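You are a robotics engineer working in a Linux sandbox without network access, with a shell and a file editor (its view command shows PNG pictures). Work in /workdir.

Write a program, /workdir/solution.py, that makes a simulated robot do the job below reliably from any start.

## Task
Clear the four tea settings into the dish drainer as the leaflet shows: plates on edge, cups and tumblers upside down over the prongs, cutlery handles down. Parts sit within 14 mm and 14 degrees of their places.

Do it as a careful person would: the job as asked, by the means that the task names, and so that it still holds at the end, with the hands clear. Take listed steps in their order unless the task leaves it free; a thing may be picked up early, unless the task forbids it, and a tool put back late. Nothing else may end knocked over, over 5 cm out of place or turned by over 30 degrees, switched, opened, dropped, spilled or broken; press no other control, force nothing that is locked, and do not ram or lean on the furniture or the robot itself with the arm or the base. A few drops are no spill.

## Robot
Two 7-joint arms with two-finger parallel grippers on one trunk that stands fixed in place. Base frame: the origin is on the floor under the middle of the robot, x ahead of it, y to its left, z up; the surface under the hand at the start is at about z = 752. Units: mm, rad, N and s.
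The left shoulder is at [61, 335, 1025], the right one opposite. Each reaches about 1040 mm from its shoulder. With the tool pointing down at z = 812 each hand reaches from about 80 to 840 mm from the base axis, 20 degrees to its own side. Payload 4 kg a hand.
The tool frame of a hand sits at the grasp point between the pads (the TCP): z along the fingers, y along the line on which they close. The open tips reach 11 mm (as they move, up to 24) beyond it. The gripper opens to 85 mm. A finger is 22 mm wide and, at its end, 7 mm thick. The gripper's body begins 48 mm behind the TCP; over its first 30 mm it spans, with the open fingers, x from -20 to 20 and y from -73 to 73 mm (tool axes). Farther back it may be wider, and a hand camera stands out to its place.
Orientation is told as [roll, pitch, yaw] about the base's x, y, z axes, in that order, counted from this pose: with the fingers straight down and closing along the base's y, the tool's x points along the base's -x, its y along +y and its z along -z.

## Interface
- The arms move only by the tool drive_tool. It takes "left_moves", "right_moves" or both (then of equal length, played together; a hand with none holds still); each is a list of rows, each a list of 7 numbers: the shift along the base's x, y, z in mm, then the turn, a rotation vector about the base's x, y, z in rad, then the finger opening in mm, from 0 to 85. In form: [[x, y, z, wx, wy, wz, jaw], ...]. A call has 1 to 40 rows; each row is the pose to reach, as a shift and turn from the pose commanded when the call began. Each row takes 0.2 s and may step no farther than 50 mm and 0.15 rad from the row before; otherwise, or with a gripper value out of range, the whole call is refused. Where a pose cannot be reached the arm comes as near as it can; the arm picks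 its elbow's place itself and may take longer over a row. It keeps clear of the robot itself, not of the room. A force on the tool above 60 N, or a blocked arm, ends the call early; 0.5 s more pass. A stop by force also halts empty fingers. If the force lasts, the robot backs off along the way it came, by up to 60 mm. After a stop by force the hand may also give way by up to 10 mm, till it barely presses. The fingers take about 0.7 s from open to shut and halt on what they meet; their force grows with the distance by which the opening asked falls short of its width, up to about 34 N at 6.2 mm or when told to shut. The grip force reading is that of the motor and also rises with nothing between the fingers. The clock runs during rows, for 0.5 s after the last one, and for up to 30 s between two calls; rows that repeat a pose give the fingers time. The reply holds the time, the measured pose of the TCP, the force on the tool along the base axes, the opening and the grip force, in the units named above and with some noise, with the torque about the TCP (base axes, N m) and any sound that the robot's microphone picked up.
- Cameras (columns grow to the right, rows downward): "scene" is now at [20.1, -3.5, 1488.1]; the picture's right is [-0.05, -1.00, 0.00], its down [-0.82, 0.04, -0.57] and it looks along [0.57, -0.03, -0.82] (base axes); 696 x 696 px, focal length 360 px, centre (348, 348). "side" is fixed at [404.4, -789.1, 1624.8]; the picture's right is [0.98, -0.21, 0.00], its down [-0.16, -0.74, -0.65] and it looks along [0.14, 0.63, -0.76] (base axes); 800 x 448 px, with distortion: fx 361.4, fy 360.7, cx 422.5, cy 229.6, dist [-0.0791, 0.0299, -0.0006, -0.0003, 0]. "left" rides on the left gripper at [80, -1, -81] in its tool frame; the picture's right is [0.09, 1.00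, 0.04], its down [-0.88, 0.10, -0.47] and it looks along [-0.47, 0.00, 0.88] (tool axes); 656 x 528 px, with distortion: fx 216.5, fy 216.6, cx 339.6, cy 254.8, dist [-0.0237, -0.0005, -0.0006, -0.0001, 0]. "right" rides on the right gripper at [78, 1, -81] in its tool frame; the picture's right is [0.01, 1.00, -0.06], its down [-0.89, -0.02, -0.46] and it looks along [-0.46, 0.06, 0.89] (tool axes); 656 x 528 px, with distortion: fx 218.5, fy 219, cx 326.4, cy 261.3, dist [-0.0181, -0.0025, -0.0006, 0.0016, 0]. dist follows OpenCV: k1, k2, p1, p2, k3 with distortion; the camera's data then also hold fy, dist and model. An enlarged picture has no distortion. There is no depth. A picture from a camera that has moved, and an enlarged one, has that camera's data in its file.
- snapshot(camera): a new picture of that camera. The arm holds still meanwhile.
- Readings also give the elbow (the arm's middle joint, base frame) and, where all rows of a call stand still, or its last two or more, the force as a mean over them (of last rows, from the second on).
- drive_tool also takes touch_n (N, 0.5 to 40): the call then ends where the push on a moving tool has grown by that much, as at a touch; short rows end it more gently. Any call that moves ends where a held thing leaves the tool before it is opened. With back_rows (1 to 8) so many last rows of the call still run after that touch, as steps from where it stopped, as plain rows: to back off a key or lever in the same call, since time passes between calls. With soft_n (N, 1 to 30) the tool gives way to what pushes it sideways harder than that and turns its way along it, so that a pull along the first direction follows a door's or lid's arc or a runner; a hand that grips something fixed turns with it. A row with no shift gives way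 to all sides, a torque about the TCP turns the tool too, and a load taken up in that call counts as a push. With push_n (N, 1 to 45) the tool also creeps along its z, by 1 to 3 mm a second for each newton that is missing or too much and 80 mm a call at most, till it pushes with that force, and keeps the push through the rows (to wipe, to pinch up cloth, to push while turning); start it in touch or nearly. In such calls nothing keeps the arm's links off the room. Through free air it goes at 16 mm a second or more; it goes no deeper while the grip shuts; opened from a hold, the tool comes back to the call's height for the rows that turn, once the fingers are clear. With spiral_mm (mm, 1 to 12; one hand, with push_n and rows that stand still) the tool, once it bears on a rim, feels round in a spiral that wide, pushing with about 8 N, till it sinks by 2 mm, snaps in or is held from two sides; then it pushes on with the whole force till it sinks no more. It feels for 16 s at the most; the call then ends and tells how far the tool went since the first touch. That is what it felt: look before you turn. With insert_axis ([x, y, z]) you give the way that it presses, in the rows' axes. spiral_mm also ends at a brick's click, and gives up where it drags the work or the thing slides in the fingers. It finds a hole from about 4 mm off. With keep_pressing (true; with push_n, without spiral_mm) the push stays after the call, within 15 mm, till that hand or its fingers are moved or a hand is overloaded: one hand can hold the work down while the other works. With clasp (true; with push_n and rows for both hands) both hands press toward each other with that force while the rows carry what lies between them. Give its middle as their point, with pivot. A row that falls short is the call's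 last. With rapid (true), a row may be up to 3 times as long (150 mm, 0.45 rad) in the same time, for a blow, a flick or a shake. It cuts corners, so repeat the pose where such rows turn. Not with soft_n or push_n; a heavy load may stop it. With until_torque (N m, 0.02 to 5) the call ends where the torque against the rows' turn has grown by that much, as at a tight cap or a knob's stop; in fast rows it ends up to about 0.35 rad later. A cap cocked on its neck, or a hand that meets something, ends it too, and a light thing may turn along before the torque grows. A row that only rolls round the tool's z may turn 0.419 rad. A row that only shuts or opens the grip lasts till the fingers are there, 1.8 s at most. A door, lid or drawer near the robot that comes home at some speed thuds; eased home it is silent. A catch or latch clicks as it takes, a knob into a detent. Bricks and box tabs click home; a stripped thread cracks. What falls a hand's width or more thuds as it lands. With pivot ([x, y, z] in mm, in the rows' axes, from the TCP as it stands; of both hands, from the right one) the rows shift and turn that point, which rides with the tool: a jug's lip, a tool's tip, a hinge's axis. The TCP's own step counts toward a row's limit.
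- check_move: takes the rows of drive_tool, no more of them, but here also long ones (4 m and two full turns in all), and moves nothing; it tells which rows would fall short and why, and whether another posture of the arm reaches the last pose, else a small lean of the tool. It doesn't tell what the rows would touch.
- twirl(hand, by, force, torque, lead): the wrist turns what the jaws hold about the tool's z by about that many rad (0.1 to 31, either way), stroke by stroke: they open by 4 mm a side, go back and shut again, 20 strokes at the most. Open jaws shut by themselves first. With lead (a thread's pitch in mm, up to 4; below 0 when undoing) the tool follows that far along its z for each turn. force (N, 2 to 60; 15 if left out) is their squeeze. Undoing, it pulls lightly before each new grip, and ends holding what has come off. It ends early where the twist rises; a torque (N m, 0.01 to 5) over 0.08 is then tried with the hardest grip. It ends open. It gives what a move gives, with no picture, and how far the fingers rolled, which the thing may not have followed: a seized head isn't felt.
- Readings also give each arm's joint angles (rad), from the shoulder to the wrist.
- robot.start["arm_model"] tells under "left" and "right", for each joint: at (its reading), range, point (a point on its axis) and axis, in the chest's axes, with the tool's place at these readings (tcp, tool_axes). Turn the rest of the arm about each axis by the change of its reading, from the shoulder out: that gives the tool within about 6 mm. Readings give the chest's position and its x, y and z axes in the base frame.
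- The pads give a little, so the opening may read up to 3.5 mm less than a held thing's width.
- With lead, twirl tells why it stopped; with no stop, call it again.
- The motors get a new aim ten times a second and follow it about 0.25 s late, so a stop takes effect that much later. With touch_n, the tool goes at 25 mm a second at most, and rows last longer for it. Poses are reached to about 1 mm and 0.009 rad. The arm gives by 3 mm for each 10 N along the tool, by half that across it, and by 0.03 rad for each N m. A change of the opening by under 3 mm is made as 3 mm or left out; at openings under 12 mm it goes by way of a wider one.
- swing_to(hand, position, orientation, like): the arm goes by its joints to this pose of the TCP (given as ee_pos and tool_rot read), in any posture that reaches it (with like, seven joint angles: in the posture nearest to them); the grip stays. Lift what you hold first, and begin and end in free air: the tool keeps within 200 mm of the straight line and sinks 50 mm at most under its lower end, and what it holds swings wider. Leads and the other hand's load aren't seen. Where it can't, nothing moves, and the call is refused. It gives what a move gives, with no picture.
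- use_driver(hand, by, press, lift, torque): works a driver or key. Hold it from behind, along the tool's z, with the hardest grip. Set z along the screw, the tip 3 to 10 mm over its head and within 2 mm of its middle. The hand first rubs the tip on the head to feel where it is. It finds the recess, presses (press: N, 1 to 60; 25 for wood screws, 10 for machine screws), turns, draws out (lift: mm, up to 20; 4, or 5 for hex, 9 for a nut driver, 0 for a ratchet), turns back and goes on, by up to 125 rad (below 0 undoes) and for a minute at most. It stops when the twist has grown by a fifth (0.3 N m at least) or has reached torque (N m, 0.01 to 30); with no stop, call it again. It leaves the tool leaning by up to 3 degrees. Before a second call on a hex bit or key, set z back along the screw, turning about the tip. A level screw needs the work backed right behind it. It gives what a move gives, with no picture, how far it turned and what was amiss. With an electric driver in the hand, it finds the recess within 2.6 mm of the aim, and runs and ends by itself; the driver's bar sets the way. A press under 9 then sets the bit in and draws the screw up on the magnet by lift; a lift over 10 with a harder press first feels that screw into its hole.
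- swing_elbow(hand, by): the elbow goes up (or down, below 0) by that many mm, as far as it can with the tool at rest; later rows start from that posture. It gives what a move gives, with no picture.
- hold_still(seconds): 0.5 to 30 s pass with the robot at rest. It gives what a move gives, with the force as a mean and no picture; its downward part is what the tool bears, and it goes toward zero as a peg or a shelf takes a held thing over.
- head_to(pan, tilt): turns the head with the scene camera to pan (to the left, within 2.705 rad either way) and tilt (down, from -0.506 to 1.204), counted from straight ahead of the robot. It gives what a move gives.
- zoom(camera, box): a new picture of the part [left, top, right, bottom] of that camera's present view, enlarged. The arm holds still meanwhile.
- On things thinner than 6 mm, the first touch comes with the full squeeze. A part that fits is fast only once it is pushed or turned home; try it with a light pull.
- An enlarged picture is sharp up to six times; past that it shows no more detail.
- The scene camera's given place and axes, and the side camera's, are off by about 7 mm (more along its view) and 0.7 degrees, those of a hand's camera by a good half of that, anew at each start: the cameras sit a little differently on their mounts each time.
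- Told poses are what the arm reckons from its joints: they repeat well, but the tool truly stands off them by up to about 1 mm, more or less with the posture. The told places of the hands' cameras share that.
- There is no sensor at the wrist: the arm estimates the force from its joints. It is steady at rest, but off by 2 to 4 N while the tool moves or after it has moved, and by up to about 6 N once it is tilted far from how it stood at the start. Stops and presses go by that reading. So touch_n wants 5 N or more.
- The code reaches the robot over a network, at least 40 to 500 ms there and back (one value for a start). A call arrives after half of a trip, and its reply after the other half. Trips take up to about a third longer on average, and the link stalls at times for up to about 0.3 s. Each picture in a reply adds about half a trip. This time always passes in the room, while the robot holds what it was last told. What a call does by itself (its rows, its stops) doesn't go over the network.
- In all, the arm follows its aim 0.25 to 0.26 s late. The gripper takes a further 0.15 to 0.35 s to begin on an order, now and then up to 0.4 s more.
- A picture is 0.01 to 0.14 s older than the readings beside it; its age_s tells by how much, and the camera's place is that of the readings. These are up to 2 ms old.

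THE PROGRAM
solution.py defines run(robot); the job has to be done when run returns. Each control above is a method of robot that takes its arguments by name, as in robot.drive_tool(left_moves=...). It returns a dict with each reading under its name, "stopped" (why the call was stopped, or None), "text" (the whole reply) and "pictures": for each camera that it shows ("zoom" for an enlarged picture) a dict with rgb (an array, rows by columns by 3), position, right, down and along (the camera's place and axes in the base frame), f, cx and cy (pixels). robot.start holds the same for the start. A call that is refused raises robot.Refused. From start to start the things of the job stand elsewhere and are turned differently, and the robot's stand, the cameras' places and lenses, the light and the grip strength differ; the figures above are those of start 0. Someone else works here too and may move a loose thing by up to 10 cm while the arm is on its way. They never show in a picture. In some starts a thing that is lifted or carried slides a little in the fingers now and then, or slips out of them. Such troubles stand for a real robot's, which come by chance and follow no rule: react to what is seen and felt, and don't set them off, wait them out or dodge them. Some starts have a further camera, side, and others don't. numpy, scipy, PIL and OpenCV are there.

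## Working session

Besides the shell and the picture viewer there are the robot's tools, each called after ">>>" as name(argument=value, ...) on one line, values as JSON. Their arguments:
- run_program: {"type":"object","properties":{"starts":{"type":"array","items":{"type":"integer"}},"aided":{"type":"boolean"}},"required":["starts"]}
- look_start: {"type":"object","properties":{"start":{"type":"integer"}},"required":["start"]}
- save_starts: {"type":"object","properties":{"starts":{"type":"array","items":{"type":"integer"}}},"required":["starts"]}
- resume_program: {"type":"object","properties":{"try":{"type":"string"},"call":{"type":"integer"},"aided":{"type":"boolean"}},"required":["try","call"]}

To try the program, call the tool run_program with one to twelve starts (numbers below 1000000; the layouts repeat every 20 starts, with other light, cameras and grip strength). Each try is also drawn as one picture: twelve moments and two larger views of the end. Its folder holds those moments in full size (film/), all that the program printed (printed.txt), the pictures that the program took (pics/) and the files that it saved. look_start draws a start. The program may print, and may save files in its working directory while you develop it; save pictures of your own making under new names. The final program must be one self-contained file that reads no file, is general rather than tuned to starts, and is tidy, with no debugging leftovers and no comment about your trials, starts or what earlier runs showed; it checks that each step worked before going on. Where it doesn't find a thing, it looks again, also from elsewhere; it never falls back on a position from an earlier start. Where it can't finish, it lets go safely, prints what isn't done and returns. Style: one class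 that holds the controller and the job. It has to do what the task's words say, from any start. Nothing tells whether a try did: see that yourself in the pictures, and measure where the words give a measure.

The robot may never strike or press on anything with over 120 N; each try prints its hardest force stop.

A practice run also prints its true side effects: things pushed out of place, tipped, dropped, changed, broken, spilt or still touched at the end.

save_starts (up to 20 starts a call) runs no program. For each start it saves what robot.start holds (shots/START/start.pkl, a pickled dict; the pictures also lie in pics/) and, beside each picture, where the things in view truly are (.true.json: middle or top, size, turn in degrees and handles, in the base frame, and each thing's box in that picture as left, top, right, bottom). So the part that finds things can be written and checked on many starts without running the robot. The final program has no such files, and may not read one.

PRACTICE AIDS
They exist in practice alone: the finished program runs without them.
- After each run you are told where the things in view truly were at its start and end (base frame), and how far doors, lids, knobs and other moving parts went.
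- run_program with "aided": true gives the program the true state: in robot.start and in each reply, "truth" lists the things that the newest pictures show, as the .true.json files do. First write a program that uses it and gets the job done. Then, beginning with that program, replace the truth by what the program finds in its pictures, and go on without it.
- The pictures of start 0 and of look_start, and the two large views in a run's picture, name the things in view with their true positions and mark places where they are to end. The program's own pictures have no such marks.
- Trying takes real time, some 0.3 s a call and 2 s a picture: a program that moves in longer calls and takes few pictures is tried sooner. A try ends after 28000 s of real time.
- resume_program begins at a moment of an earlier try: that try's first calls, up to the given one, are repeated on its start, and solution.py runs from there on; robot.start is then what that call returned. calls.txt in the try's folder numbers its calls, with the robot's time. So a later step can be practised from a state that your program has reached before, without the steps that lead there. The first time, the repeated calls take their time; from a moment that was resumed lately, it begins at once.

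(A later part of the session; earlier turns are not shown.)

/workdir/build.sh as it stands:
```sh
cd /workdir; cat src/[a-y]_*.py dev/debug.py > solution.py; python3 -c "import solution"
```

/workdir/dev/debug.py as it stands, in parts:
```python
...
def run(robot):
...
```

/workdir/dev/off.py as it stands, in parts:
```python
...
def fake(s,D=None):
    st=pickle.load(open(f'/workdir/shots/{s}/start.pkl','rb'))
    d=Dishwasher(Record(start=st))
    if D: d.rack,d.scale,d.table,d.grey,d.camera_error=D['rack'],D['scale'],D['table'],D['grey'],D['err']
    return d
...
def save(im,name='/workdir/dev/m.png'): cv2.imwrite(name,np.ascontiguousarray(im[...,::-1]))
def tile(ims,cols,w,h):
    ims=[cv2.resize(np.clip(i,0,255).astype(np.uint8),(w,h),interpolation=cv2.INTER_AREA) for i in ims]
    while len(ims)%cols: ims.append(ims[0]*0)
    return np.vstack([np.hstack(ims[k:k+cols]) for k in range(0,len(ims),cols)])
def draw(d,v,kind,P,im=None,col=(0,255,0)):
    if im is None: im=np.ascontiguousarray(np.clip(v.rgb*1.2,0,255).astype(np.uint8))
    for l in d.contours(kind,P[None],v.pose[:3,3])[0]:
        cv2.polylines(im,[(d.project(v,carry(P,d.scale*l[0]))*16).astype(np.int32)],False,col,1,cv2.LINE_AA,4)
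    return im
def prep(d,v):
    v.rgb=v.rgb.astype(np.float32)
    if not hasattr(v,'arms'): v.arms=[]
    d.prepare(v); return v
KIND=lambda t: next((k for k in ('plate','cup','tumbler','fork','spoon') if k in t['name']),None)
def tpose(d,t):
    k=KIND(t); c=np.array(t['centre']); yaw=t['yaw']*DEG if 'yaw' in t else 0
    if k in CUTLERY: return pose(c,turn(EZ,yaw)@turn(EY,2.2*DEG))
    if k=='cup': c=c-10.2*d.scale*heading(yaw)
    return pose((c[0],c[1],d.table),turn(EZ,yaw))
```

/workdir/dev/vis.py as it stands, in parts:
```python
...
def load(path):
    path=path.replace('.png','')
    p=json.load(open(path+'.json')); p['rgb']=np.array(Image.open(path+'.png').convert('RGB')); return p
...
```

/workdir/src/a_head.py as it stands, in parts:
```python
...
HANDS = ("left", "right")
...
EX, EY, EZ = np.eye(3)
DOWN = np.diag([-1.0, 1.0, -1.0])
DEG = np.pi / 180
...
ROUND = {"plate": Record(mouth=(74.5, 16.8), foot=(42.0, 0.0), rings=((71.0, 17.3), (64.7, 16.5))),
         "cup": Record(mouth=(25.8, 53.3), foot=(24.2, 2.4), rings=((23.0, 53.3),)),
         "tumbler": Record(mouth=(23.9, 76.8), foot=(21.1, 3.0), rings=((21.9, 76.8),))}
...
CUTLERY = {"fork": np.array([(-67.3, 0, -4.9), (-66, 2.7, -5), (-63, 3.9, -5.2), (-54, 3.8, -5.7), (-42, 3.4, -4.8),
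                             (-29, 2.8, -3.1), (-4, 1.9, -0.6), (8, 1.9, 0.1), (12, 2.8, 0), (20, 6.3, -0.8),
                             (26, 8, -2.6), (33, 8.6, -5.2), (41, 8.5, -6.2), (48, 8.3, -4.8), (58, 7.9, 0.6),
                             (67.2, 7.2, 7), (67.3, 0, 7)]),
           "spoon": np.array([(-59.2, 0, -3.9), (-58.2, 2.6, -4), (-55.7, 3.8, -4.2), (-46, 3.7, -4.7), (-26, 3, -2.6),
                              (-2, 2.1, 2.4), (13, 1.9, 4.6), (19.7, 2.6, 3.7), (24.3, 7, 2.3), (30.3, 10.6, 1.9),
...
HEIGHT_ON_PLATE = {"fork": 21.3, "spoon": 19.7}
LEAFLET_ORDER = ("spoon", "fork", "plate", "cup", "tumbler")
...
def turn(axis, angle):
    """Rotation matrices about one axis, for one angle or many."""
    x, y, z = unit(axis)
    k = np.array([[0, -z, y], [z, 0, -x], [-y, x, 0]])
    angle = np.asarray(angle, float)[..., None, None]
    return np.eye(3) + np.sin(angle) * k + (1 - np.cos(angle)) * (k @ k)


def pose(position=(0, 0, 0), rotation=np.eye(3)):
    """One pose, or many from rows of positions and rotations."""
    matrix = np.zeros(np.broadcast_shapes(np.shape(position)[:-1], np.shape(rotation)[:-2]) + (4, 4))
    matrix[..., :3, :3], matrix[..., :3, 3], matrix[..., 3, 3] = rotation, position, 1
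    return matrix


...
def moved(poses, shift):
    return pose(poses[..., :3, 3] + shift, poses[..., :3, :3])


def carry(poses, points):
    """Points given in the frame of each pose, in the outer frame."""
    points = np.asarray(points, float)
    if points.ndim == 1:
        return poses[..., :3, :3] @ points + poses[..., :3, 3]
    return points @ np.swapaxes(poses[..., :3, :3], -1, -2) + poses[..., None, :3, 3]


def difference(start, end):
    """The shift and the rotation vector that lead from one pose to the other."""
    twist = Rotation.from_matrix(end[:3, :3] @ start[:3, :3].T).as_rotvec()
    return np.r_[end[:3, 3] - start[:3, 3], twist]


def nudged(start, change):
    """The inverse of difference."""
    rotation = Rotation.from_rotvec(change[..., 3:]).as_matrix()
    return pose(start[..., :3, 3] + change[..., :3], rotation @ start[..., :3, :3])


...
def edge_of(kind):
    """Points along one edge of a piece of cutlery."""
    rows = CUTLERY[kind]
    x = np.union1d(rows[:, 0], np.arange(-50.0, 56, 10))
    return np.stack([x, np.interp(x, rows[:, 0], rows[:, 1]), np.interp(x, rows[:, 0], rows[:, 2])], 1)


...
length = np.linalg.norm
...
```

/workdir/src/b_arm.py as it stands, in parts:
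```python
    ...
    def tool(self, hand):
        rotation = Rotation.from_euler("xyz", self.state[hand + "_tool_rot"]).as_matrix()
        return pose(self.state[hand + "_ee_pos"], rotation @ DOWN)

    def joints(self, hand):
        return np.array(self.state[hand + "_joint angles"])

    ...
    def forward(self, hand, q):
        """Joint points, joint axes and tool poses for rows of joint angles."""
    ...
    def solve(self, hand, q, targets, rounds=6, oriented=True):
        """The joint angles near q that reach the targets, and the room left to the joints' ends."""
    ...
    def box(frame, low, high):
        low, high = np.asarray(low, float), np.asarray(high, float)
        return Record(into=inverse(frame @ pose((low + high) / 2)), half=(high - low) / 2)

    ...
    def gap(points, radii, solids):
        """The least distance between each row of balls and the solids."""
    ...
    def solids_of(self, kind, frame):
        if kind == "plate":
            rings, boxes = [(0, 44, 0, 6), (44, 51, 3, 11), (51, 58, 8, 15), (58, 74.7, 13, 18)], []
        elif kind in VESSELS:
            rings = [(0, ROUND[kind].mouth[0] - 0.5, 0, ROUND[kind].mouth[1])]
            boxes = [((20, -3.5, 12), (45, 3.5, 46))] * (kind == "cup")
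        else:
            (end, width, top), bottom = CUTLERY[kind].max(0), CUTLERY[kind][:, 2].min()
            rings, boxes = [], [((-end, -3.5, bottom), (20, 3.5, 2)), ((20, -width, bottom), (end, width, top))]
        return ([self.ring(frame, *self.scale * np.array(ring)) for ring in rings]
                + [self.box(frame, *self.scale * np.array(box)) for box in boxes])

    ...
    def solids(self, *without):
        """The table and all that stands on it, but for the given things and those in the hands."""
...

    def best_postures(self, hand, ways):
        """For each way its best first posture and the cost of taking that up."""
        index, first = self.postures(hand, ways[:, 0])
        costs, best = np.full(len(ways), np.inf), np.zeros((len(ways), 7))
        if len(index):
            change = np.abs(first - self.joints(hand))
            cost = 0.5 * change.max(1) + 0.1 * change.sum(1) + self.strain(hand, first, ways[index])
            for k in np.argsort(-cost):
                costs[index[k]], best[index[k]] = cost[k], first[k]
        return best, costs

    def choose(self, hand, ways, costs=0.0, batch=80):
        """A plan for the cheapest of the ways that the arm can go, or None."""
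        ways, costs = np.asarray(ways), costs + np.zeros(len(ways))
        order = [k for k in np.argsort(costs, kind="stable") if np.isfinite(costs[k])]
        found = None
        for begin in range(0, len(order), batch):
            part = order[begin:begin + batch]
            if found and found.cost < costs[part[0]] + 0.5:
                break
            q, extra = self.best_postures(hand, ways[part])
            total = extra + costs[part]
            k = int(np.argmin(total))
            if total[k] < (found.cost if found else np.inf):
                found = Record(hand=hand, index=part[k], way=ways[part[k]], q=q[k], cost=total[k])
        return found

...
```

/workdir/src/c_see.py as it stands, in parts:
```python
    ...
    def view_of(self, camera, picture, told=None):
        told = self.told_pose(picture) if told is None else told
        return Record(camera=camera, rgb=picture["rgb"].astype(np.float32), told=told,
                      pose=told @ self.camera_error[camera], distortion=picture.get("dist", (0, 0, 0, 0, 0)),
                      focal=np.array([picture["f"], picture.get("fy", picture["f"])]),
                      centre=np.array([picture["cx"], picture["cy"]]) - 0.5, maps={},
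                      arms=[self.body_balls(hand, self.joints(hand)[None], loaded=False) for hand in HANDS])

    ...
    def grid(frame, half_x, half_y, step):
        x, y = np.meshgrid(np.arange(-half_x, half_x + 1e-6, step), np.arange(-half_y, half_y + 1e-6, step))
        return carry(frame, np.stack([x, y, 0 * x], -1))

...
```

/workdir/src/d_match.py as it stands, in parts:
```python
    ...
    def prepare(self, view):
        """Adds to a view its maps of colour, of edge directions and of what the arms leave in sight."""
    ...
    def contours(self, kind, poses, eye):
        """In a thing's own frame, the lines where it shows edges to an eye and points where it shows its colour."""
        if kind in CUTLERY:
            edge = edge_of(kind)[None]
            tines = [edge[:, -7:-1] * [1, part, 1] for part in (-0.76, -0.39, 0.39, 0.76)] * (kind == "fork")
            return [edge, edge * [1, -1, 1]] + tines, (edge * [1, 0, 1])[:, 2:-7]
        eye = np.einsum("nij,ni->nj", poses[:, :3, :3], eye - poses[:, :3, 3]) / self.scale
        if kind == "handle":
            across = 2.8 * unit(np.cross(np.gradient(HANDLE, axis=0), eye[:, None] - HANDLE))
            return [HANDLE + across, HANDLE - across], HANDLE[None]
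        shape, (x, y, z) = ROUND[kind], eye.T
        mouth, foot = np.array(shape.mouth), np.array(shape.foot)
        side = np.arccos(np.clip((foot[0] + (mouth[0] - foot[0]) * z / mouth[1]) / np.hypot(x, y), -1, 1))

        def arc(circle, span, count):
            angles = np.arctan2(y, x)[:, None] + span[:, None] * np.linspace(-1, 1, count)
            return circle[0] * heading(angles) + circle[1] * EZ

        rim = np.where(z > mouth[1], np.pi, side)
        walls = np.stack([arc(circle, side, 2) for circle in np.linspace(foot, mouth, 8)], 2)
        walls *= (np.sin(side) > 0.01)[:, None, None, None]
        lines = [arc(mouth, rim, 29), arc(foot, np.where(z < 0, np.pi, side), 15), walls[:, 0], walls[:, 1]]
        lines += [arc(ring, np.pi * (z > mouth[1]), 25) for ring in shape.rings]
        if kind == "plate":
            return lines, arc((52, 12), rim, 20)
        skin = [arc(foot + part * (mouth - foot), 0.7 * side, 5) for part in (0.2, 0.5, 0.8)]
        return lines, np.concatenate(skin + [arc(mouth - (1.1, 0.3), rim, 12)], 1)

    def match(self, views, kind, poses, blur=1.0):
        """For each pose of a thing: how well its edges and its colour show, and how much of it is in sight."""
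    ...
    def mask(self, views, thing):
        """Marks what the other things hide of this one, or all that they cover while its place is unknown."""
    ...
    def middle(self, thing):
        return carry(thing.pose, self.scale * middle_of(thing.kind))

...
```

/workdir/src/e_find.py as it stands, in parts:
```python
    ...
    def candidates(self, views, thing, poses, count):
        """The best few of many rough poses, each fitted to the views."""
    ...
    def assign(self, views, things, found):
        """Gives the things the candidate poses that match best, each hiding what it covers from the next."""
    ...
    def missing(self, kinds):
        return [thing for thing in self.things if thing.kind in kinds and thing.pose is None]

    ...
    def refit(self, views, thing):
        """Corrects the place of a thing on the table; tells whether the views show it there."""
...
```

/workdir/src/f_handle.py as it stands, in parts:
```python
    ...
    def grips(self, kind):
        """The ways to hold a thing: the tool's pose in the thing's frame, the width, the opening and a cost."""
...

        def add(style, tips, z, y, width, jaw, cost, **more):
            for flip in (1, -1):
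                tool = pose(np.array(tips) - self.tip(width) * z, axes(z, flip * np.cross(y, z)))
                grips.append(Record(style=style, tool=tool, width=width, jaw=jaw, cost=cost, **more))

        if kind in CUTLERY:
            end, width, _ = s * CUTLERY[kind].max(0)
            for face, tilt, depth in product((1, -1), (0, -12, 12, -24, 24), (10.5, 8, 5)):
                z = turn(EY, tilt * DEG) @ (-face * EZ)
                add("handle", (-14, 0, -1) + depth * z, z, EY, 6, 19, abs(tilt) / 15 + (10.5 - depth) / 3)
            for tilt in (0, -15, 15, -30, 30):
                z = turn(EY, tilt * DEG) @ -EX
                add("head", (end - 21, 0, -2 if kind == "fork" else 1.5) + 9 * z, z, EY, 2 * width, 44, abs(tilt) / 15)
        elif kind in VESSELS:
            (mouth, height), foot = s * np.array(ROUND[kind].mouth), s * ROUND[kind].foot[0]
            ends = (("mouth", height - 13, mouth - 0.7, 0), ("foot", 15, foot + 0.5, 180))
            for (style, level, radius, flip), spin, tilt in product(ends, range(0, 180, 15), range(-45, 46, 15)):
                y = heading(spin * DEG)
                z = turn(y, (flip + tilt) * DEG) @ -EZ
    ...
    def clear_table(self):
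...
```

```bash
cd /workdir && python3 - <<'EOF'
s=open('src/b_arm.py').read()
s=s.replace("def best_postures(self, hand, ways):","def best_postures(self, hand, ways, effort):").replace("cost = 0.5 * change.max(1) + 0.1 * change.sum(1) + self","cost = effort * (0.5 * change.max(1) + 0.1 * change.sum(1)) + self")
s=s.replace("costs=0.0, batch=80):","costs=0.0, effort=1.0, batch=80):").replace("self.best_postures(hand, ways[part])","self.best_postures(hand, ways[part], effort)")
open('src/b_arm.py','w').write(s)
EOF
cat > dev/layouts.py <<'EOF'
from off import *
L=[]
for s in range(10):
    D=pickle.load(open(f'/workdir/runs/015_start{s}/data.pkl','rb')); d=fake(s,D); d.log=lambda *a:0
    for k,side in enumerate((1,-1)):
        v=prep(d,D['V'][k]); H=[prep(d,x) for x in D['V'][4+2*k:6+2*k]]
        places=d.grid(d.rack@pose((-side*430,0,0)),210,290,5)
        found={t.kind:d.candidates([v],t,pose(places),7) for t in {t.kind:t for t in d.missing(ROUND)}.values()}
        d.assign([v],d.missing(ROUND),found)
        for t in d.things:
            if t.pose is not None and t.pose[1,3]*side>0 and t.kind in ROUND:
                for h in H:
                    d.mask([h],t)
                    if d.match([h],t.kind,t.pose[None]).shown[0]>.7: d.refit([h],t)
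        for t in d.things:
            if t.kind=='plate' and t.pose is not None and t.pose[1,3]*side>0:
                off=np.array([(x,y,0) for x in np.arange(-12,13,4) for y in np.arange(-36,37,2.5)]); C=list({t.kind:t for t in d.missing(CUTLERY)}.values())
                found={c.kind:d.candidates([v],c,t.pose@pose(rotation=turn(EZ,np.arange(0,360,3)*DEG))[:,None]@pose(off+EZ*HEIGHT_ON_PLATE[c.kind]*d.scale,turn(EY,2.2*DEG)),4) for c in C}
                d.assign([v],C,found)
    E=[]
    for t in D['truth']:
        k=KIND(t)
        if k in('cup','fork','spoon'):
            P=tpose(d,t); b=min([x for x in d.things if x.kind==k and x.pose is not None],key=lambda x:length(x.pose[:3,3]-P[:3,3]))
            e=difference(P,b.pose)
            if abs(e[5])>.1 or length(e[:2])>8: E.append((k,e[:2].round(),round(e[5]/DEG)))
    print(s,len(d.missing(LEAFLET_ORDER)),E)
    L.append(dict(things=[(t.kind,t.pose) for t in d.things],rack=d.rack,scale=d.scale))
pickle.dump(L,open('/workdir/dev/layouts.pkl','wb'))
EOF
cat > dev/mock.py <<'EOF'
from off import *
import traceback
class Refused(Exception): pass
class Robot:
    Refused=Refused
    def __init__(s,k): s.start=pickle.load(open(f'/workdir/shots/{k}/start.pkl','rb')); s.st={k:v for k,v in s.start.items() if k!='pictures'}; s.calls=0; s.sw=0; s.mingap=99
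    def out(s,h,q,t):
        T=s.d.forward(h,q[None])[2][0]; s.st[h+'_joint angles']=q; s.st[h+'_ee_pos']=T[:3,3]; s.st[h+'_tool_rot']=Rotation.from_matrix(T[:3,:3]@DOWN).as_euler('xyz')
        s.st['clock']+=t+.3; s.st['stopped']=None; s.st['text']=''; s.calls+=1; return dict(s.st)
    def drive_tool(s,left_moves=None,right_moves=None,**o):
        h='left' if left_moves else 'right'; d=s.d; q=d.joints(h); last=np.zeros(6)
        for r in left_moves or right_moves:
            r=np.array(r); assert length(r[:3]-last[:3])<50 and length(r[3:6]-last[3:])<.3 or length(r[3:6])>2; last=r[:6]
            q=d.solve(h,q[None],nudged(d.aim[h],r[:6])[None],4)[0][0]
        s.st[h+'_opening']=max(r[6],d.mock_width(h) if r[6]==0 else 0)
        return s.out(h,q,.5+.2*len(left_moves or right_moves))
    def swing_to(s,hand,position,orientation,like):
        t=.95+2.87*np.abs(np.array(like)-s.d.joints(hand)).max(); s.sw+=t; return s.out(hand,np.array(like),t)
    def hold_still(s,seconds): s.st['clock']+=seconds; return dict(s.st)
class M(Dishwasher):
    def log(s,*w):
        s.lines.append(' '.join(str(x) for x in ('%.0f'%s.state['clock'],)+w))
    def mock_width(s,h):
        if s.held[h]: return s.held[h].width
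        t=min(s.things,key=lambda t:min(length((t.pose@g.tool)[:3,3]-s.aim[h][:3,3]) for g in s.G[t.kind][::2]))
        return min(s.G[t.kind],key=lambda g:length((t.pose@g.tool)[:3,3]-s.aim[h][:3,3])).width
    def calibrate(s): s.G={k:s.grips(k) for k in LEAFLET_ORDER}
    def find_leaflet(s): s.furniture=[s.box(pose(s.rack[:3,3]+(255,-90,0),turn(EY,30*DEG)),(-8,-222,0),(200,222,310))]
    def survey(s,*a): pass
    def check_place(s,*a): pass
    def check_grip(s,*a): pass
    def check_seat(s,*a): return True
    def check_drainer(s,*a): return False
    def inspect(s,*a): return True
    def trouble(s,e): raise Exception(str(e))
def one(n):
    L=pickle.load(open('/workdir/dev/layouts.pkl','rb'))[n%10]; r=Robot((n+n//10)%10); d=M(r); r.d=d; d.lines=[]; rng=np.random.default_rng(n)
    np.set_printoptions(precision=1)
    sh=np.zeros(3) if n<10 else np.r_[rng.uniform(470,665),rng.uniform(-100,100),0]-L['rack'][:3,3]*[1,1,0]
    d.rack=moved(L['rack'],sh); d.scale=L['scale']; d.table=d.rack[2,3]
    P=[p for k,p in L['things']]
    if n>=10: P[12:]=[p@pose(rotation=turn(EZ,0)) for p in rng.permutation(P[12:])]
    d.things=[t for t,p in zip(d.things,P) if p is not None]
    for t,p in zip(d.things,[p for p in P if p is not None]): t.pose=moved(p,sh)
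    for t in d.things:
        while n>=10 and t.kind=='cup':
            t.pose=t.pose@pose(rotation=turn(EZ,rng.uniform(0,7)))
            if d.gap(carry(t.pose,[(40,0,30)]),5,d.solids(t))>4: break
    t0=time.time(); err=''
    try: d.clear_table()
    except Exception: err=traceback.format_exc()[-700:]
    open(f'/tmp/mock{n}.txt','w').write('\n'.join(d.lines))
    return f"{n} {d.rack[:2,3].round()} placed {sum(t.place is not None for t in d.things)}/{len(d.things)} clock {d.state['clock']:.0f} swing {r.sw:.0f} calls {r.calls} cpu {time.time()-t0:.0f} {err if len(sys.argv)>3 else err.strip().split(chr(10))[-1]}"
if __name__=='__main__':
    from multiprocessing import Pool
    for o in Pool(2).imap(one,range(int(sys.argv[1]),int(sys.argv[2]))): print(o,flush=True)
EOF
cd dev; export OMP_NUM_THREADS=1 OPENBLAS_NUM_THREADS=1; python3 layouts.py; python3 mock.py 0 2 v
```

```text
0 1 []
1 0 [('cup', array([1., 5.]), -85)]
2 1 [('fork', array([ 19., -32.]), 180), ('spoon', array([-24.,  31.]), 178), ('fork', array([199.,  -9.]), 129), ('spoon', array([45., -1.]), -1)]
3 0 []
4 0 [('cup', array([ 1., -2.]), 118)]
5 0 []
6 0 []
7 0 []
8 0 [('cup', array([ 1., -1.]), -154)]
9 0 []
0 [556. -52.] placed 19/19 clock 930 swing 50 calls 442 cpu 22 
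1 [505.   3.] placed 0/20 clock 4 swing 0 calls 2 cpu 0                                                          ~~~~~~~~~^^^^^^^
  File "/tmp/all.py", line 1097, in pick
    raise RuntimeError(f"no hand gets at a {thing.kind}")
RuntimeError: no hand gets at a spoon

During handling of the above exception, another exception occurred:

Traceback (most recent call last):
  File "/workdir/dev/mock.py", line 50, in one
    try: d.clear_table()
         ~~~~~~~~~~~~~^^
  File "/tmp/all.py", line 1332, in clear_table
    self.trouble(trouble)  # DEBUG
    ~~~~~~~~~~~~^^^^^^^^^
  File "/workdir/dev/mock.py", line 35, in trouble
    def trouble(s,e): raise Exception(str(e))
                      ^^^^^^^^^^^^^^^^^^^^^^^
Exception: no hand gets at a spoon
/tmp/all.py:430: UserWarning: Gimbal lock detected. Setting third angle to zero since it is not possible to uniquely determine all angles.
  if not self.note(hand, self.robot.drive_tool(**{hand + "_moves": rows}, **options), part[-1]):
/tmp/all.py:439: UserWarning: Gimbal lock detected. Setting third angle to zero since it is not possible to uniquely determine all angles.
  self.note(hand, self.robot.drive_tool(**{hand + "_moves": rows}), self.aim[hand])
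```

```bash
cd /workdir && wc -l src/* && python3 - <<'EOF'
s=open('src/b_arm.py').read()
old=s[s.index("            (end, width, top), bottom"):s.index("        return ([self.ring")]
s=s.replace(old,'''            edge = edge_of(kind)
            parts = [np.r_[edge[k:k + 4], edge[k:k + 4] * [1, -1, 1]] for k in range(0, len(edge) - 1, 3)]
            rings, boxes = [], [(part.min(0) - EZ, part.max(0) + EZ) for part in parts]
''')
open('src/b_arm.py','w').write(s)
s=open('src/f_handle.py').read()
old=s[s.index("            for face, tilt, depth"):s.index("            for tilt in (0, -15")]
s=s.replace(old,'''            for face, tilt, at, depth, jaw in product((1, -1), (0, -12, 12, -24, 24), (-12, -3, -21), (10, 7.5, 5), (19, 14)):
                z = turn(EY, tilt * DEG) @ (-face * EZ)
                add("handle", (at, 0, -1) + depth * z, z, EY, 6, jaw,
                    abs(tilt) / 15 + abs(at + 12) / 15 + (10 - depth) / 3 + (19 - jaw) / 8)
''')
open('src/f_handle.py','w').write(s)
EOF
cd dev; export OMP_NUM_THREADS=1 OPENBLAS_NUM_THREADS=1; python3 -W ignore mock.py 0 10; head -40 /tmp/mock0.txt
```

```text
  150 src/a_head.py
  398 src/b_arm.py
  196 src/c_see.py
  134 src/d_match.py
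  121 src/e_find.py
  333 src/f_handle.py
 1332 total
0 [556. -52.] placed 19/19 clock 955 swing 46 calls 445 cpu 34 
1 [505.   3.] placed 20/20 clock 1018 swing 18 calls 476 cpu 37 
2 [546. -58.] placed 19/19 clock 964 swing 64 calls 448 cpu 34 
3 [600. -10.] placed 20/20 clock 997 swing 44 calls 472 cpu 37 
4 [544.   9.] placed 20/20 clock 1014 swing 42 calls 474 cpu 37 
5 [542.  35.] placed 20/20 clock 988 swing 48 calls 468 cpu 37 
6 [515. -94.] placed 20/20 clock 1018 swing 50 calls 473 cpu 37 
7 [657. -59.] placed 20/20 clock 1048 swing 85 calls 480 cpu 36 
8 [589.  90.] placed 20/20 clock 974 swing 17 calls 465 cpu 37 
9 [477. -73.] placed 20/20 clock 1034 swing 81 calls 478 cpu 39 
7 rack [555.8 -52.4 753.2] 0.9641540751529794
7 ===== spoon
10 pick left handle cost 0.0 z [ 0.  0. -1.] jaw 19 [ 0.1  0.4 -0.2  2.   0.2  0.7  2.2]
16 gripped 6.0 want 6.0 [0.0, 0.0, 0.0]
17 meet cost 3.5 [-0.3  0.6 -0.8  1.6 -0.4  0.9  1.4] [ 0.5  0.4  0.7  1.5 -1.   1.5  1.8]
31 taken 23.3 want 23.3 [0.0, 0.0, 0.0] [0.0, 0.0, 0.0]
34 place right 3 cost 1.0 z [-0.  0. -1.] [ 0.6  0.5 -0.2  1.2  0.1  1.4  0.7]
48 seated at -5.0 [0.0, 0.0, 0.0]
53 ===== spoon
58 pick left handle cost 2.3 z [ 0. -0. -1.] jaw 19 [-0.3  1.  -1.   1.3  0.8  1.2  2.5]
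64 gripped 6.0 want 6.0 [0.0, 0.0, 0.0]
66 meet cost 3.1 [-0.3  0.5 -0.9  1.6 -0.4  0.9  1.4] [-0.1  0.3 -0.3  1.5 -0.7  1.3 -1.5]
87 taken 23.3 want 23.3 [0.0, 0.0, 0.0] [0.0, 0.0, 0.0]
90 place right 2 cost 0.9 z [-0.  0. -1.] [ 0.7  0.6 -0.2  1.1  0.1  1.4 -2.5]
101 seated at -5.0 [0.0, 0.0, 0.0]
107 ===== spoon
112 pick right handle cost 0.4 z [ 0. -0. -1.] jaw 19 [-0.2  0.6 -0.2  1.7  0.2  0.9 -1.6]
118 gripped 6.0 want 6.0 [0.0, 0.0, 0.0]
120 meet cost 3.2 [ 0.1  0.4 -0.2  1.6 -0.8  1.  -1.4] [-0.5  0.5 -0.9  1.5 -0.4  1.2  1.4]
132 taken 23.3 want 23.3 [0.0, 0.0, 0.0] [0.0, 0.0, 0.0]
134 place left 0 cost 2.2 z [ 0.  0. -1.] [ 0.3  0.4 -0.2  1.5  0.1  1.3 -2. ]
148 seated at -5.0 [0.0, 0.0, 0.0]
153 ===== spoon
159 pick right handle cost 0.3 z [ 0.  0. -1.] jaw 19 [ 0.1  1.   0.3  0.8 -0.3  1.3 -2.6]
165 gripped 6.0 want 6.0 [0.0, 0.0, 0.0]
166 meet cost 4.6 [-0.   0.5 -0.8  1.3  0.1  1.2  0.9] [-0.7  0.6 -0.8  1.8 -0.9  1.1 -1.1]
190 taken 23.3 want 23.3 [0.0, 0.0, 0.0] [0.0, 0.0, 0.0]
193 place left 1 cost 1.3 z [ 0.  0. -1.] [ 0.   0.5 -0.8  1.4  0.4  1.4  0.8]
212 seated at -5.0 [0.0, 0.0, 0.0]
218 ===== fork
221 pick left handle cost 0.8 z [-0. -0. -1.] jaw 19 [-0.5  0.6 -0.9  2.   0.5  0.9  2. ]
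227 gripped 6.0 want 6.0 [0.0, 0.0, 0.0]
229 meet cost 3.6 [-0.4  0.7 -0.7  1.8 -1.1  0.9 -0.9] [-0.   0.5 -0.8  1.   0.1  1.5  0.9]
249 taken 16.6 want 16.6 [0.0, 0.0, 0.0] [0.0, 0.0, 0.0]
252 place right 3 cost 0.8 z [ 0. -0. -1.] [ 0.3  0.7 -0.7  1.1  0.4  1.5  0.6]
265 seated at -5.0 [0.0, 0.0, 0.0]
271 ===== fork
274 pick left handle cost 0.1 z [-0.  0. -1.] jaw 19 [-0.4  1.  -1.   1.3  0.8  1.3 -0.5]
280 gripped 6.0 want 6.0 [0.0, 0.0, 0.0]
282 meet cost 2.7 [-0.3  0.9 -1.   1.3 -0.2  1.3  0.9] [-0.3  0.9 -1.   0.9 -0.2  1.6  0.9]
```

```bash
cd /workdir && sh build.sh
```

```text
(no output)
```

>>> run_program(starts=[0,2,4], aided=true)

```text
start 0: the program ran to its end; ended at 532 s after 312 calls; force stops 0; side effects: tea fork1 is still touched; picture: runs/017_start0/film.png
truly, at the start (base frame, mm): dish drainer middle [557.0, -53.0, 799.0], turned -97.0 degrees; blue cake plate middle [429.0, 254.0, 762.0], turned -62.0 degrees; cake fork middle [420.0, 272.0, 773.0], turned 28.0 degrees; coffee spoon middle [437.0, 241.0, 771.0], turned -152.0 degrees; blue cup middle [680.0, 407.0, 778.0], turned -129.0 degrees; yellow tumbler middle [666.0, -493.0, 790.0], turned 95.0 degrees; blue cake plate middle [616.0, 276.0, 762.0], turned -94.0 degrees; cake fork middle [618.0, 295.0, 773.0], turned -4.0 degrees; coffee spoon middle [616.0, 253.0, 772.0], turned 176.0 degrees; blue cup middle [591.0, 414.0, 778.0], turned 96.0 degrees; yellow tumbler middle [572.0, -490.0, 790.0], turned 59.0 degrees; blue cake plate middle [500.0, -371.0, 762.0], turned 3.0 degrees; cake fork middle [480.0, -372.0, 773.0], turned 93.0 degrees; coffee spoon middle [520.0, -370.0, 771.0], turned 93.0 degrees; blue cup middle [444.0, -531.0, 778.0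], turned -103.0 degrees; yellow tumbler middle [388.0, 454.0, 790.0], turned -93.0 degrees
truly, at the end (base frame, mm): dish drainer middle [557.0, -53.0, 799.0], turned -97.0 degrees; blue cake plate middle [429.0, 254.0, 762.0], turned -62.0 degrees; cake fork middle [507.0, 7.0, 825.0], turned 71.0 degrees; coffee spoon middle [457.0, 8.0, 819.0], turned 80.0 degrees; blue cup middle [680.0, 407.0, 778.0], turned -129.0 degrees; yellow tumbler middle [666.0, -493.0, 790.0], turned 95.0 degrees; blue cake plate middle [616.0, 276.0, 762.0], turned -94.0 degrees; cake fork middle [503.0, 3.0, 942.0], turned 82.0 degrees; coffee spoon middle [461.0, 50.0, 819.0], turned 84.0 degrees; blue cup middle [591.0, 414.0, 778.0], turned 96.0 degrees; yellow tumbler middle [572.0, -490.0, 790.0], turned 59.0 degrees; blue cake plate middle [500.0, -371.0, 762.0], turned 3.0 degrees; cake fork middle [480.0, -372.0, 773.0], turned 93.0 degrees; coffee spoon middle [482.0, 136.0, 817.0], turned 27.0 degrees; blue cup middle [444.0, -531.0, 778.0], turned -103.0 degrees; yellow tumbler middle [388.0, 454.0, 790.0], turned -93.0 degrees
placed 5

start 2: the program ran to its end; ended at 605 s after 397 calls; force stops 0; side effects: tea fork3 is still touched; picture: runs/017_start2/film.png
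truly, at the start (base frame, mm): dish drainer middle [547.0, -59.0, 794.0], turned -99.0 degrees; blue cake plate middle [501.0, 285.0, 755.0], turned -66.0 degrees; cake fork middle [493.0, 303.0, 767.0], turned 24.0 degrees; coffee spoon middle [510.0, 269.0, 765.0], turned -156.0 degrees; blue cup middle [445.0, 430.0, 773.0], turned 111.0 degrees; yellow tumbler middle [701.0, -514.0, 784.0], turned 125.0 degrees; blue cake plate middle [683.0, 267.0, 755.0], turned -104.0 degrees; cake fork middle [688.0, 287.0, 767.0], turned -17.0 degrees; coffee spoon middle [678.0, 246.0, 765.0], turned -14.0 degrees; blue cup middle [678.0, 434.0, 773.0], turned 53.0 degrees; yellow tumbler middle [768.0, 428.0, 784.0], turned 87.0 degrees; blue cake plate middle [427.0, -364.0, 755.0], turned 168.0 degrees; cake fork middle [447.0, -368.0, 767.0], turned -101.0 degrees; coffee spoon middle [406.0, -359.0, 765.0], turned -102.0 degrees; blue cup middle [521.0, 411.0, 773.0], turned -109.0 degrees; yellow tumbler middle [515.0, -509.0, 784.0], turned -85.0 degrees
truly, at the end (base frame, mm): dish drainer middle [547.0, -59.0, 794.0], turned -99.0 degrees; blue cake plate middle [501.0, 285.0, 755.0], turned -66.0 degrees; cake fork middle [500.0, 6.0, 821.0], turned 43.0 degrees; coffee spoon middle [445.0, 9.0, 816.0], turned 78.0 degrees; blue cup middle [445.0, 430.0, 773.0], turned 111.0 degrees; yellow tumbler middle [701.0, -514.0, 784.0], turned 125.0 degrees; blue cake plate middle [683.0, 267.0, 755.0], turned -104.0 degrees; cake fork middle [507.0, 50.0, 821.0], turned 54.0 degrees; coffee spoon middle [454.0, 53.0, 816.0], turned 77.0 degrees; blue cup middle [678.0, 434.0, 773.0], turned 53.0 degrees; yellow tumbler middle [768.0, 428.0, 784.0], turned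 87.0 degrees; blue cake plate middle [427.0, -364.0, 755.0], turned 168.0 degrees; cake fork middle [522.0, 138.0, 821.0], turned 35.0 degrees; coffee spoon middle [467.0, 142.0, 816.0], turned 83.0 degrees; blue cup middle [521.0, 411.0, 773.0], turned -109.0 degrees; yellow tumbler middle [515.0, -509.0, 784.0], turned -85.0 degrees
placed 7

start 4: the program ran to its end; ended at 650 s after 399 calls; force stops 0; side effects: tea fork3 is still touched; picture: runs/017_start4/film.png
truly, at the start (base frame, mm): dish drainer middle [546.0, 9.0, 799.0], turned -81.0 degrees; blue cake plate middle [490.0, 320.0, 759.0], turned -75.0 degrees; cake fork middle [485.0, 340.0, 771.0], turned 15.0 degrees; coffee spoon middle [496.0, 299.0, 770.0], turned 21.0 degrees; blue cup middle [435.0, 525.0, 777.0], turned 108.0 degrees; yellow tumbler middle [535.0, 488.0, 789.0], turned 92.0 degrees; blue cake plate middle [683.0, 334.0, 759.0], turned -117.0 degrees; cake fork middle [693.0, 352.0, 771.0], turned -27.0 degrees; coffee spoon middle [674.0, 315.0, 770.0], turned -27.0 degrees; blue cup middle [631.0, 464.0, 777.0], turned 44.0 degrees; yellow tumbler middle [724.0, 474.0, 789.0], turned 53.0 degrees; blue cake plate middle [435.0, -330.0, 759.0], turned -91.0 degrees; cake fork middle [435.0, -310.0, 771.0], turned -1.0 degrees; coffee spoon middle [434.0, -351.0, 770.0], turned -1.0 degrees; blue cup middle [568.0, -455.0, 777.0], turned 89.0 degrees; yellow tumbler middle [389.0, -443.0, 789.0], turned -142.0 degrees
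truly, at the end (base frame, mm): dish drainer middle [546.0, 9.0, 799.0], turned -81.0 degrees; blue cake plate middle [490.0, 320.0, 759.0], turned -75.0 degrees; cake fork middle [479.0, 38.0, 829.0], turned -70.0 degrees; coffee spoon middle [429.0, 43.0, 820.0], turned 74.0 degrees; blue cup middle [435.0, 525.0, 777.0], turned 108.0 degrees; yellow tumbler middle [535.0, 488.0, 789.0], turned 92.0 degrees; blue cake plate middle [683.0, 334.0, 759.0], turned -117.0 degrees; cake fork middle [469.0, 100.0, 827.0], turned 94.0 degrees; coffee spoon middle [427.0, 88.0, 821.0], turned 55.0 degrees; blue cup middle [631.0, 464.0, 777.0], turned 44.0 degrees; yellow tumbler middle [724.0, 474.0, 789.0], turned 53.0 degrees; blue cake plate middle [435.0, -330.0, 759.0], turned -91.0 degrees; cake fork middle [456.0, 189.0, 826.0], turned 97.0 degrees; coffee spoon middle [416.0, 179.0, 818.0], turned 41.0 degrees; blue cup middle [568.0, -455.0, 777.0], turned 89.0 degrees; yellow tumbler middle [389.0, -443.0, 789.0], turned -142.0 degrees
placed 7
```

```bash
cd /workdir; grep -v "refit\|found" runs/017_start0/log.txt | cut -c1-210 | sed -n '1,28p;62,100p'; grep -h "TROUBLE\|seated" runs/017_start[24]/log.txt | cut -c1-80| uniq -f3 | head -40
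```

```text
  63 rack [555.9 -52.7 752.8] 0.9661223635188384
  63 leaflet [ 803.9 -152.7  752.8] 6.0
  94 ===== spoon
  99 pick left handle cost 0.1 z [ 0.  0. -1.] jaw 19 [ 0.1  0.4 -0.2  2.   0.2  0.7 -0.9]
 107 gripped 6.1 want 6.0 [-0.3, 0.7, 1.1]
 109 meet cost 2.3 [-0.4  0.7 -0.7  1.8 -1.1  0.9 -0.9] [ 0.3  0.4 -0.2  1.1 -0.2  1.5  1.1]
 120   v23 held spoon 0.62 [ 496.   -0. 1043.] y-91 t70 | err [0.  1.  0.9] y-91 t70  [0.2 1.4 0.5]
 120   v23   in hand left+right spoon 0.66 [ 496.    0. 1042.] y-91 t70 | err [0.2 1.3 0.3] y-91 t70  [0.3 1.5 0.5] [ 0.7  0.2 -0.1 -2.7  0.1  0.1] [np.float64(0.72), np.float64(0.53)]
 127 taken 23.5 want 23.4 [0.1, -1.2, 1.0] [0.8, -0.2, 4.3]
 130 place right 3 cost 0.4 z [-0. -0. -1.] [ 0.6  0.5 -0.2  1.2  0.1  1.4  0.7]
 139   v25 held spoon 0.51 [457.   3. 887.] y153 t90 | err [ 0.6  0.5 -0.7] y159 t90  [ 0.2  3.5 -0.1]
 139   v25   in hand right+scene spoon 0.57 [457.   4. 888.] y90 t92 | err [1.3 1.2 0.3] y159 t90  [ 0.   1.2 -0.1] [ 0.8  0.5 -1.  -0.1 -2.2  2.1] [np.float64(0.43), np.float64(0.74)]
 145    short: right stopped in row 15 (right hand): the force on the tool changed by as much as was asked; the commanded pose now lies on the row's line, as far along as the tool got [-0.2 -0.7 -6.3 -0.   0.  
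 145 seated at 1.3 [0.0, -0.6, 0.3]
 152   v27 SEAT spoon 0.41 [461.  12. 821.] y140 t95 | err [4.4 4.3 1.7] y79 t97  [7.4 1.4 0.3]
 152   v27 GOAL spoon 0.00 [457.   4. 820.] y0 t90 | err [ 0.  -4.3  0.7] y79 t97  [ 0.   7.6 -0.5]
 152 ===== spoon
 157 pick left handle cost 0.8 z [ 0. -0. -1.] jaw 19 [ 0.1  0.7 -0.1  1.4  0.1  1.  -0.1]
 166 gripped 5.5 want 6.0 [-0.1, -0.2, 2.3]
 168 meet cost 2.1 [-0.6  0.9 -1.1  1.8 -0.7  0.6 -1.2] [ 0.3  0.4 -0.2  1.1 -0.2  1.5  1.1]
 183   v31 held spoon 0.54 [ 496.    1. 1043.] y-90 t70 | err [-0.3  0.8  1.7] y-88 t70  [3.5 1.5 0.4]
 183   v31   in hand left+right spoon 0.62 [ 497.    1. 1040.] y-88 t70 | err [ 0.5  0.9 -0.7] y-88 t70  [3.  1.3 0.3] [ 2.3  0.8  0.8 -1.1 -0.2 -0.5] [np.float64(0.65), np.float64(0.56)]
 190 taken 23.2 want 23.4 [-1.9, -2.0, 0.6] [1.6, -0.8, 4.1]
 193 place right 2 cost 0.4 z [ 0.  0. -1.] [ 0.4  0.7 -0.7  1.1  0.4  1.5  0.4]
 202   v33 held spoon 0.51 [462.  46. 888.] y-87 t90 | err [ 0.4  0.1 -1.2] y-67 t90  [-0.   0.1  0. ]
 202   v33   in hand right+scene spoon 0.61 [463.  47. 889.] y94 t91 | err [ 1.5  0.9 -0. ] y-67 t90  [ 0.1 -1.1  0. ] [ 1.   0.9 -1.2 -0.2 -1.1 -1.3] [np.float64(0.49), np.float64(0.77)]
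 208    short: right stopped in row 15 (right hand): the force on the tool changed by as much as was asked; the commanded pose now lies on the row's line, as far along as the tool got [ 0.4 -0.6 -5.4  0.  -0.  
 208 seated at 0.4 [0.4, -1.2, 0.9]
 357 meet cost 3.3 [-0.   0.5 -0.8  1.3  0.1  1.2  0.9] [-0.7  0.6 -0.8  1.7 -0.9  1.1 -1.1]
 373   v55 held fork 0.62 [ 496.    1. 1043.] y-90 t20 | err [ 1.1  0.7 -0. ] y-89 t21  [-0.1  3.9  8.5]
 373   v55   in hand left+right fork 0.72 [ 496.   -0. 1044.] y-89 t4 | err [ 0.5 -0.5  0.7] y-89 t21  [-1.   7.2 24.3] [  1.4   0.6  -0.2  -0.5 -16.2  -1. ] [np.float64(0.8), np.float64(0.1)]
 380 taken 16.5 want 16.6 [-0.6, -3.0, -0.9] [-0.7, 0.3, 0.9]
 383 place right 3 cost 2.1 z [ 0. -0. -1.] [ 0.6  0.6 -0.2  1.1  0.1  1.5 -2.4]
 392   v57 held fork 0.38 [503.  -3. 896.] y113 t90 | err [0.8 0.9 0.5] y82 t106  [ 0.2 21.4 -4.3]
 392   v57   in hand right+scene fork 0.71 [502.  -4. 897.] y84 t106 | err [-0.2  0.1  1.6] y82 t106  [-1.6  6.1 -2.1] [ 1.   0.9 -1.1  0.2 15.6 -0.9] [np.float64(0.73), np.float64(0.64)]
 399    short: right stopped in row 15 (right hand): the force on the tool changed by as much as was asked; the commanded pose now lies on the row's line, as far along as the tool got [-1.  -0.2 -6.3  0.   0.  
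 399 seated at 1.3 [0.5, -1.3, 0.3]
 406   v59 SEAT fork 0.51 [505.  11. 828.] y-146 t89 | err [0.2 3.9 3.4] y82 t101  [ 3.9 19.5 -3.3]
 406   v59 GOAL fork 0.00 [503.  -2. 828.] y0 t90 | err [-2.2 -9.1  2.5] y82 t101  [ 3.2 19.  -3.3]
 406 ===== fork
 411 pick left handle cost 0.2 z [-0.  0. -1.] jaw 19 [-0.   0.8 -0.1  1.3  0.1  1.1 -0.1]
 420 gripped 6.1 want 6.0 [-1.2, 0.4, 0.9]
 421 meet cost 2.7 [-0.3  0.9 -1.   1.3 -0.2  1.3  0.9] [-0.2  0.8 -0.6  0.9 -0.5  1.7 -2.1]
 435   v63 held fork 0.62 [ 496.    1. 1043.] y-63 t53 | err [0.8 1.8 0.1] y-63 t47  [1.3 2.8 2.3]
 435   v63   in hand left+right fork 0.66 [ 497.    3. 1046.] y-70 t44 | err [2.4 3.8 2.9] y-63 t47  [4.4 9.4 9.4] [  0.9   0.   -3.7   2.1 -10.1  -0.8] [np.float64(0.74), np.float64(0.28)]
 443 taken 15.9 want 16.6 [0.7, -1.8, -1.1] [-2.2, 0.3, 2.4]
 446 place right 2 cost 1.3 z [ 0. -0. -1.] [ 0.6  0.7 -0.1  0.9  0.1  1.5 -2.4]
 455   v65 held fork 0.29 [508.  37. 895.] y90 t91 | err [ 1.9 12.2 -2.8] y82 t111  [ 3.1 27.5 -7.4]
 455   v65   in hand right+scene fork 0.64 [505.  22. 897.] y82 t111 | err [-0.9 -2.7 -1.1] y82 t111  [ 0.4  8.1 -3.8] [15.1  0.9 -1.6  0.1 20.   2.1] [np.float64(0.63), np.float64(0.62)]
 460    short: right stopped in row 8 (right hand): the force on the tool changed by as much as was asked; the commanded pose now lies on the row's line, as far along as the tool got [ -0.1  -0.1 -45.6  -0.    
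 460 seated at 40.6 [0.7, -1.2, -0.5]
 461 TROUBLE a fork did not go down into its place
 461 ===== fork
 461 place right 2 cost 1.0 z [ 0.   0.3 -0.9] [ 0.4  0.5 -0.2  1.3 -0.2  1.1 -2.2]
 465   v67 held fork 0.43 [508.  40. 896.] y89 t90 | err [  2.   28.9 -11.3] y84 t142  [  6.3  47.1 -25.7]
 465   v67   in hand right+scene fork 0.60 [508.  39. 889.] y101 t91 | err [  2.3  27.6 -17.9] y84 t142  [  6.6  46.  -25.7] [ 3.5 -0.4  5.8 -0.2  1.1 -1.8] [np.float64(0.78), np.float64(0.2)]
 470    short: right stopped in row 10 (right hand): the force on the tool changed by as much as was asked; the commanded pose now lies on the row's line, as far along as the tool got [ -0.1   0.1 -36.9   0.   
 470 seated at 31.9 [0.8, -1.3, -0.3]
 471 TROUBLE a fork did not go down into its place
 471 ===== fork
 471 place right 2 cost 0.5 z [ 0.   0.4 -0.9] [ 0.4  0.5 -0.2  1.3 -0.2  1.1 -2.2]
 475   v69 held fork 0.57 [508.  41. 895.] y-132 t90 | err [  3.3  28.5 -18.5] y83 t143  [  6.4  49.8 -29.4]
 475   v69   in hand right+scene fork 0.63 [509.  47. 894.] y-105 t84 | err [  4.4  35.  -19.6] y83 t143  [  7.6  55.  -29.1] [-5.7 -0.3  3.4  1.  -5.3  1.4] [np.float64(0.75), np.float64(0.35)]
 480    short: right stopped in row 12 (right hand): the force on the tool changed by as much as was asked; the commanded pose now lies on the row's line, as far along as the tool got [  0.4  -0.2 -28.3  -0.   
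 480 seated at 23.3 [1.3, -0.8, 1.0]
 481 TROUBLE a fork did not go down into its place
 481 ===== fork
 112 seated at 1.5 [0.7, -0.8, 3.5]
 164 seated at 1.4 [-0.8, -0.5, 1.0]
 223 seated at -1.0 [-0.2, 1.0, 7.7]
 281 seated at 1.1 [-0.3, -1.4, 1.3]
 323 TROUBLE the right hand did not get hold of a fork
 406 seated at 2.8 [0.7, 0.1, 0.9]
 459 seated at 2.7 [-1.4, -0.5, -0.1]
 516 seated at -0.9 [-0.2, 1.8, 8.5]
 575 seated at 26.4 [-1.3, 0.7, 1.0]
 576 TROUBLE a fork did not go down into its place
 584 seated at 27.8 [0.1, 0.2, 0.3]
 585 TROUBLE a fork did not go down into its place
 594 seated at 25.9 [-0.5, -0.8, 2.5]
 595 TROUBLE a fork did not go down into its place
 603 seated at 26.5 [1.3, 0.1, 3.0]
 604 TROUBLE a fork did not go down into its place
 130 seated at 0.3 [-1.6, 0.7, 0.2]
 184 seated at 0.4 [-1.3, 0.0, 7.8]
 238 seated at 0.9 [0.4, 0.8, 2.7]
 305 seated at 1.6 [-0.7, 0.1, 1.0]
 358 seated at 5.1 [-0.8, 1.6, 2.6]
 411 seated at 0.7 [-1.8, 1.0, 10.0]
 471 seated at 0.9 [0.0, 2.1, 0.5]
 511 TROUBLE the left hand did not get hold of a fork
```

```bash
cd /workdir && cat >> dev/off.py <<'EOF'
_C={}
def records(run):
    if run not in _C:
        R=[]
        with open(f'/workdir/runs/{run}/views.pkl','rb') as f:
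            while True:
                try: R.append(pickle.load(f))
                except EOFError: break
        _C[run]=(R,sorted(glob.glob(f'/workdir/runs/{run}/pics/*_zoom.png'),key=lambda p:int(p.split('/')[-1].split('_')[0])))
    return _C[run]
def load(run,n):
    import copy
    R,F=records(run); r=copy.deepcopy(R[n-1]); d=fake(0,r); d.state=r['state']; d.things=r['things']; d.held=r['held']; d.mount=r['mount']; d.furniture=r['furniture']; d.seen=r['truth']
    d.log=lambda *a:print(*a); d.aim={h:d.tool(h) for h in HANDS}
    p=dict(r['picture'],rgb=cv2.imread(F[n-1])[...,::-1]); v=d.view_of(r['camera'],p); d.prepare(v); return d,v
def show(d,v,things=None,mask=True):
    im=np.ascontiguousarray(np.clip(v.rgb*1.25,0,255).astype(np.uint8))
    if mask: im[cv2.morphologyEx(v.clear,cv2.MORPH_GRADIENT,np.ones((2,2)))>0]=(255,0,255)
    for t in (d.things if things is None else things):
        if t.pose is not None and (d.middle(t)-v.pose[:3,3])@v.pose[:3,2]>40:
            draw(d,v,t.kind,t.pose,im)
            if t.kind=='cup': draw(d,v,'handle',t.pose,im,(255,0,0))
    return im
EOF
cat > dev/sv.py <<'EOF'
from off import *
ims=[]
for a in sys.argv[2:]:
    if 'start' in a: run=a; continue
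    d,v=load(run,int(a.rstrip('r'))); im=show(d,v,[] if a[-1]=='r' else None,a[-1]!='r'); cv2.putText(im,run[-2:]+':'+a,(5,25),0,.9,(255,255,0),2); ims.append(im)
c=int(sys.argv[1]); w=min(656,1800//c); save(tile(ims,c,w,int(w*.85)))
EOF
python3 dev/sv.py 4 017_start0 22 23 54 55 62 63 24 25 26 27 64 65
```

```text
(no output)
```

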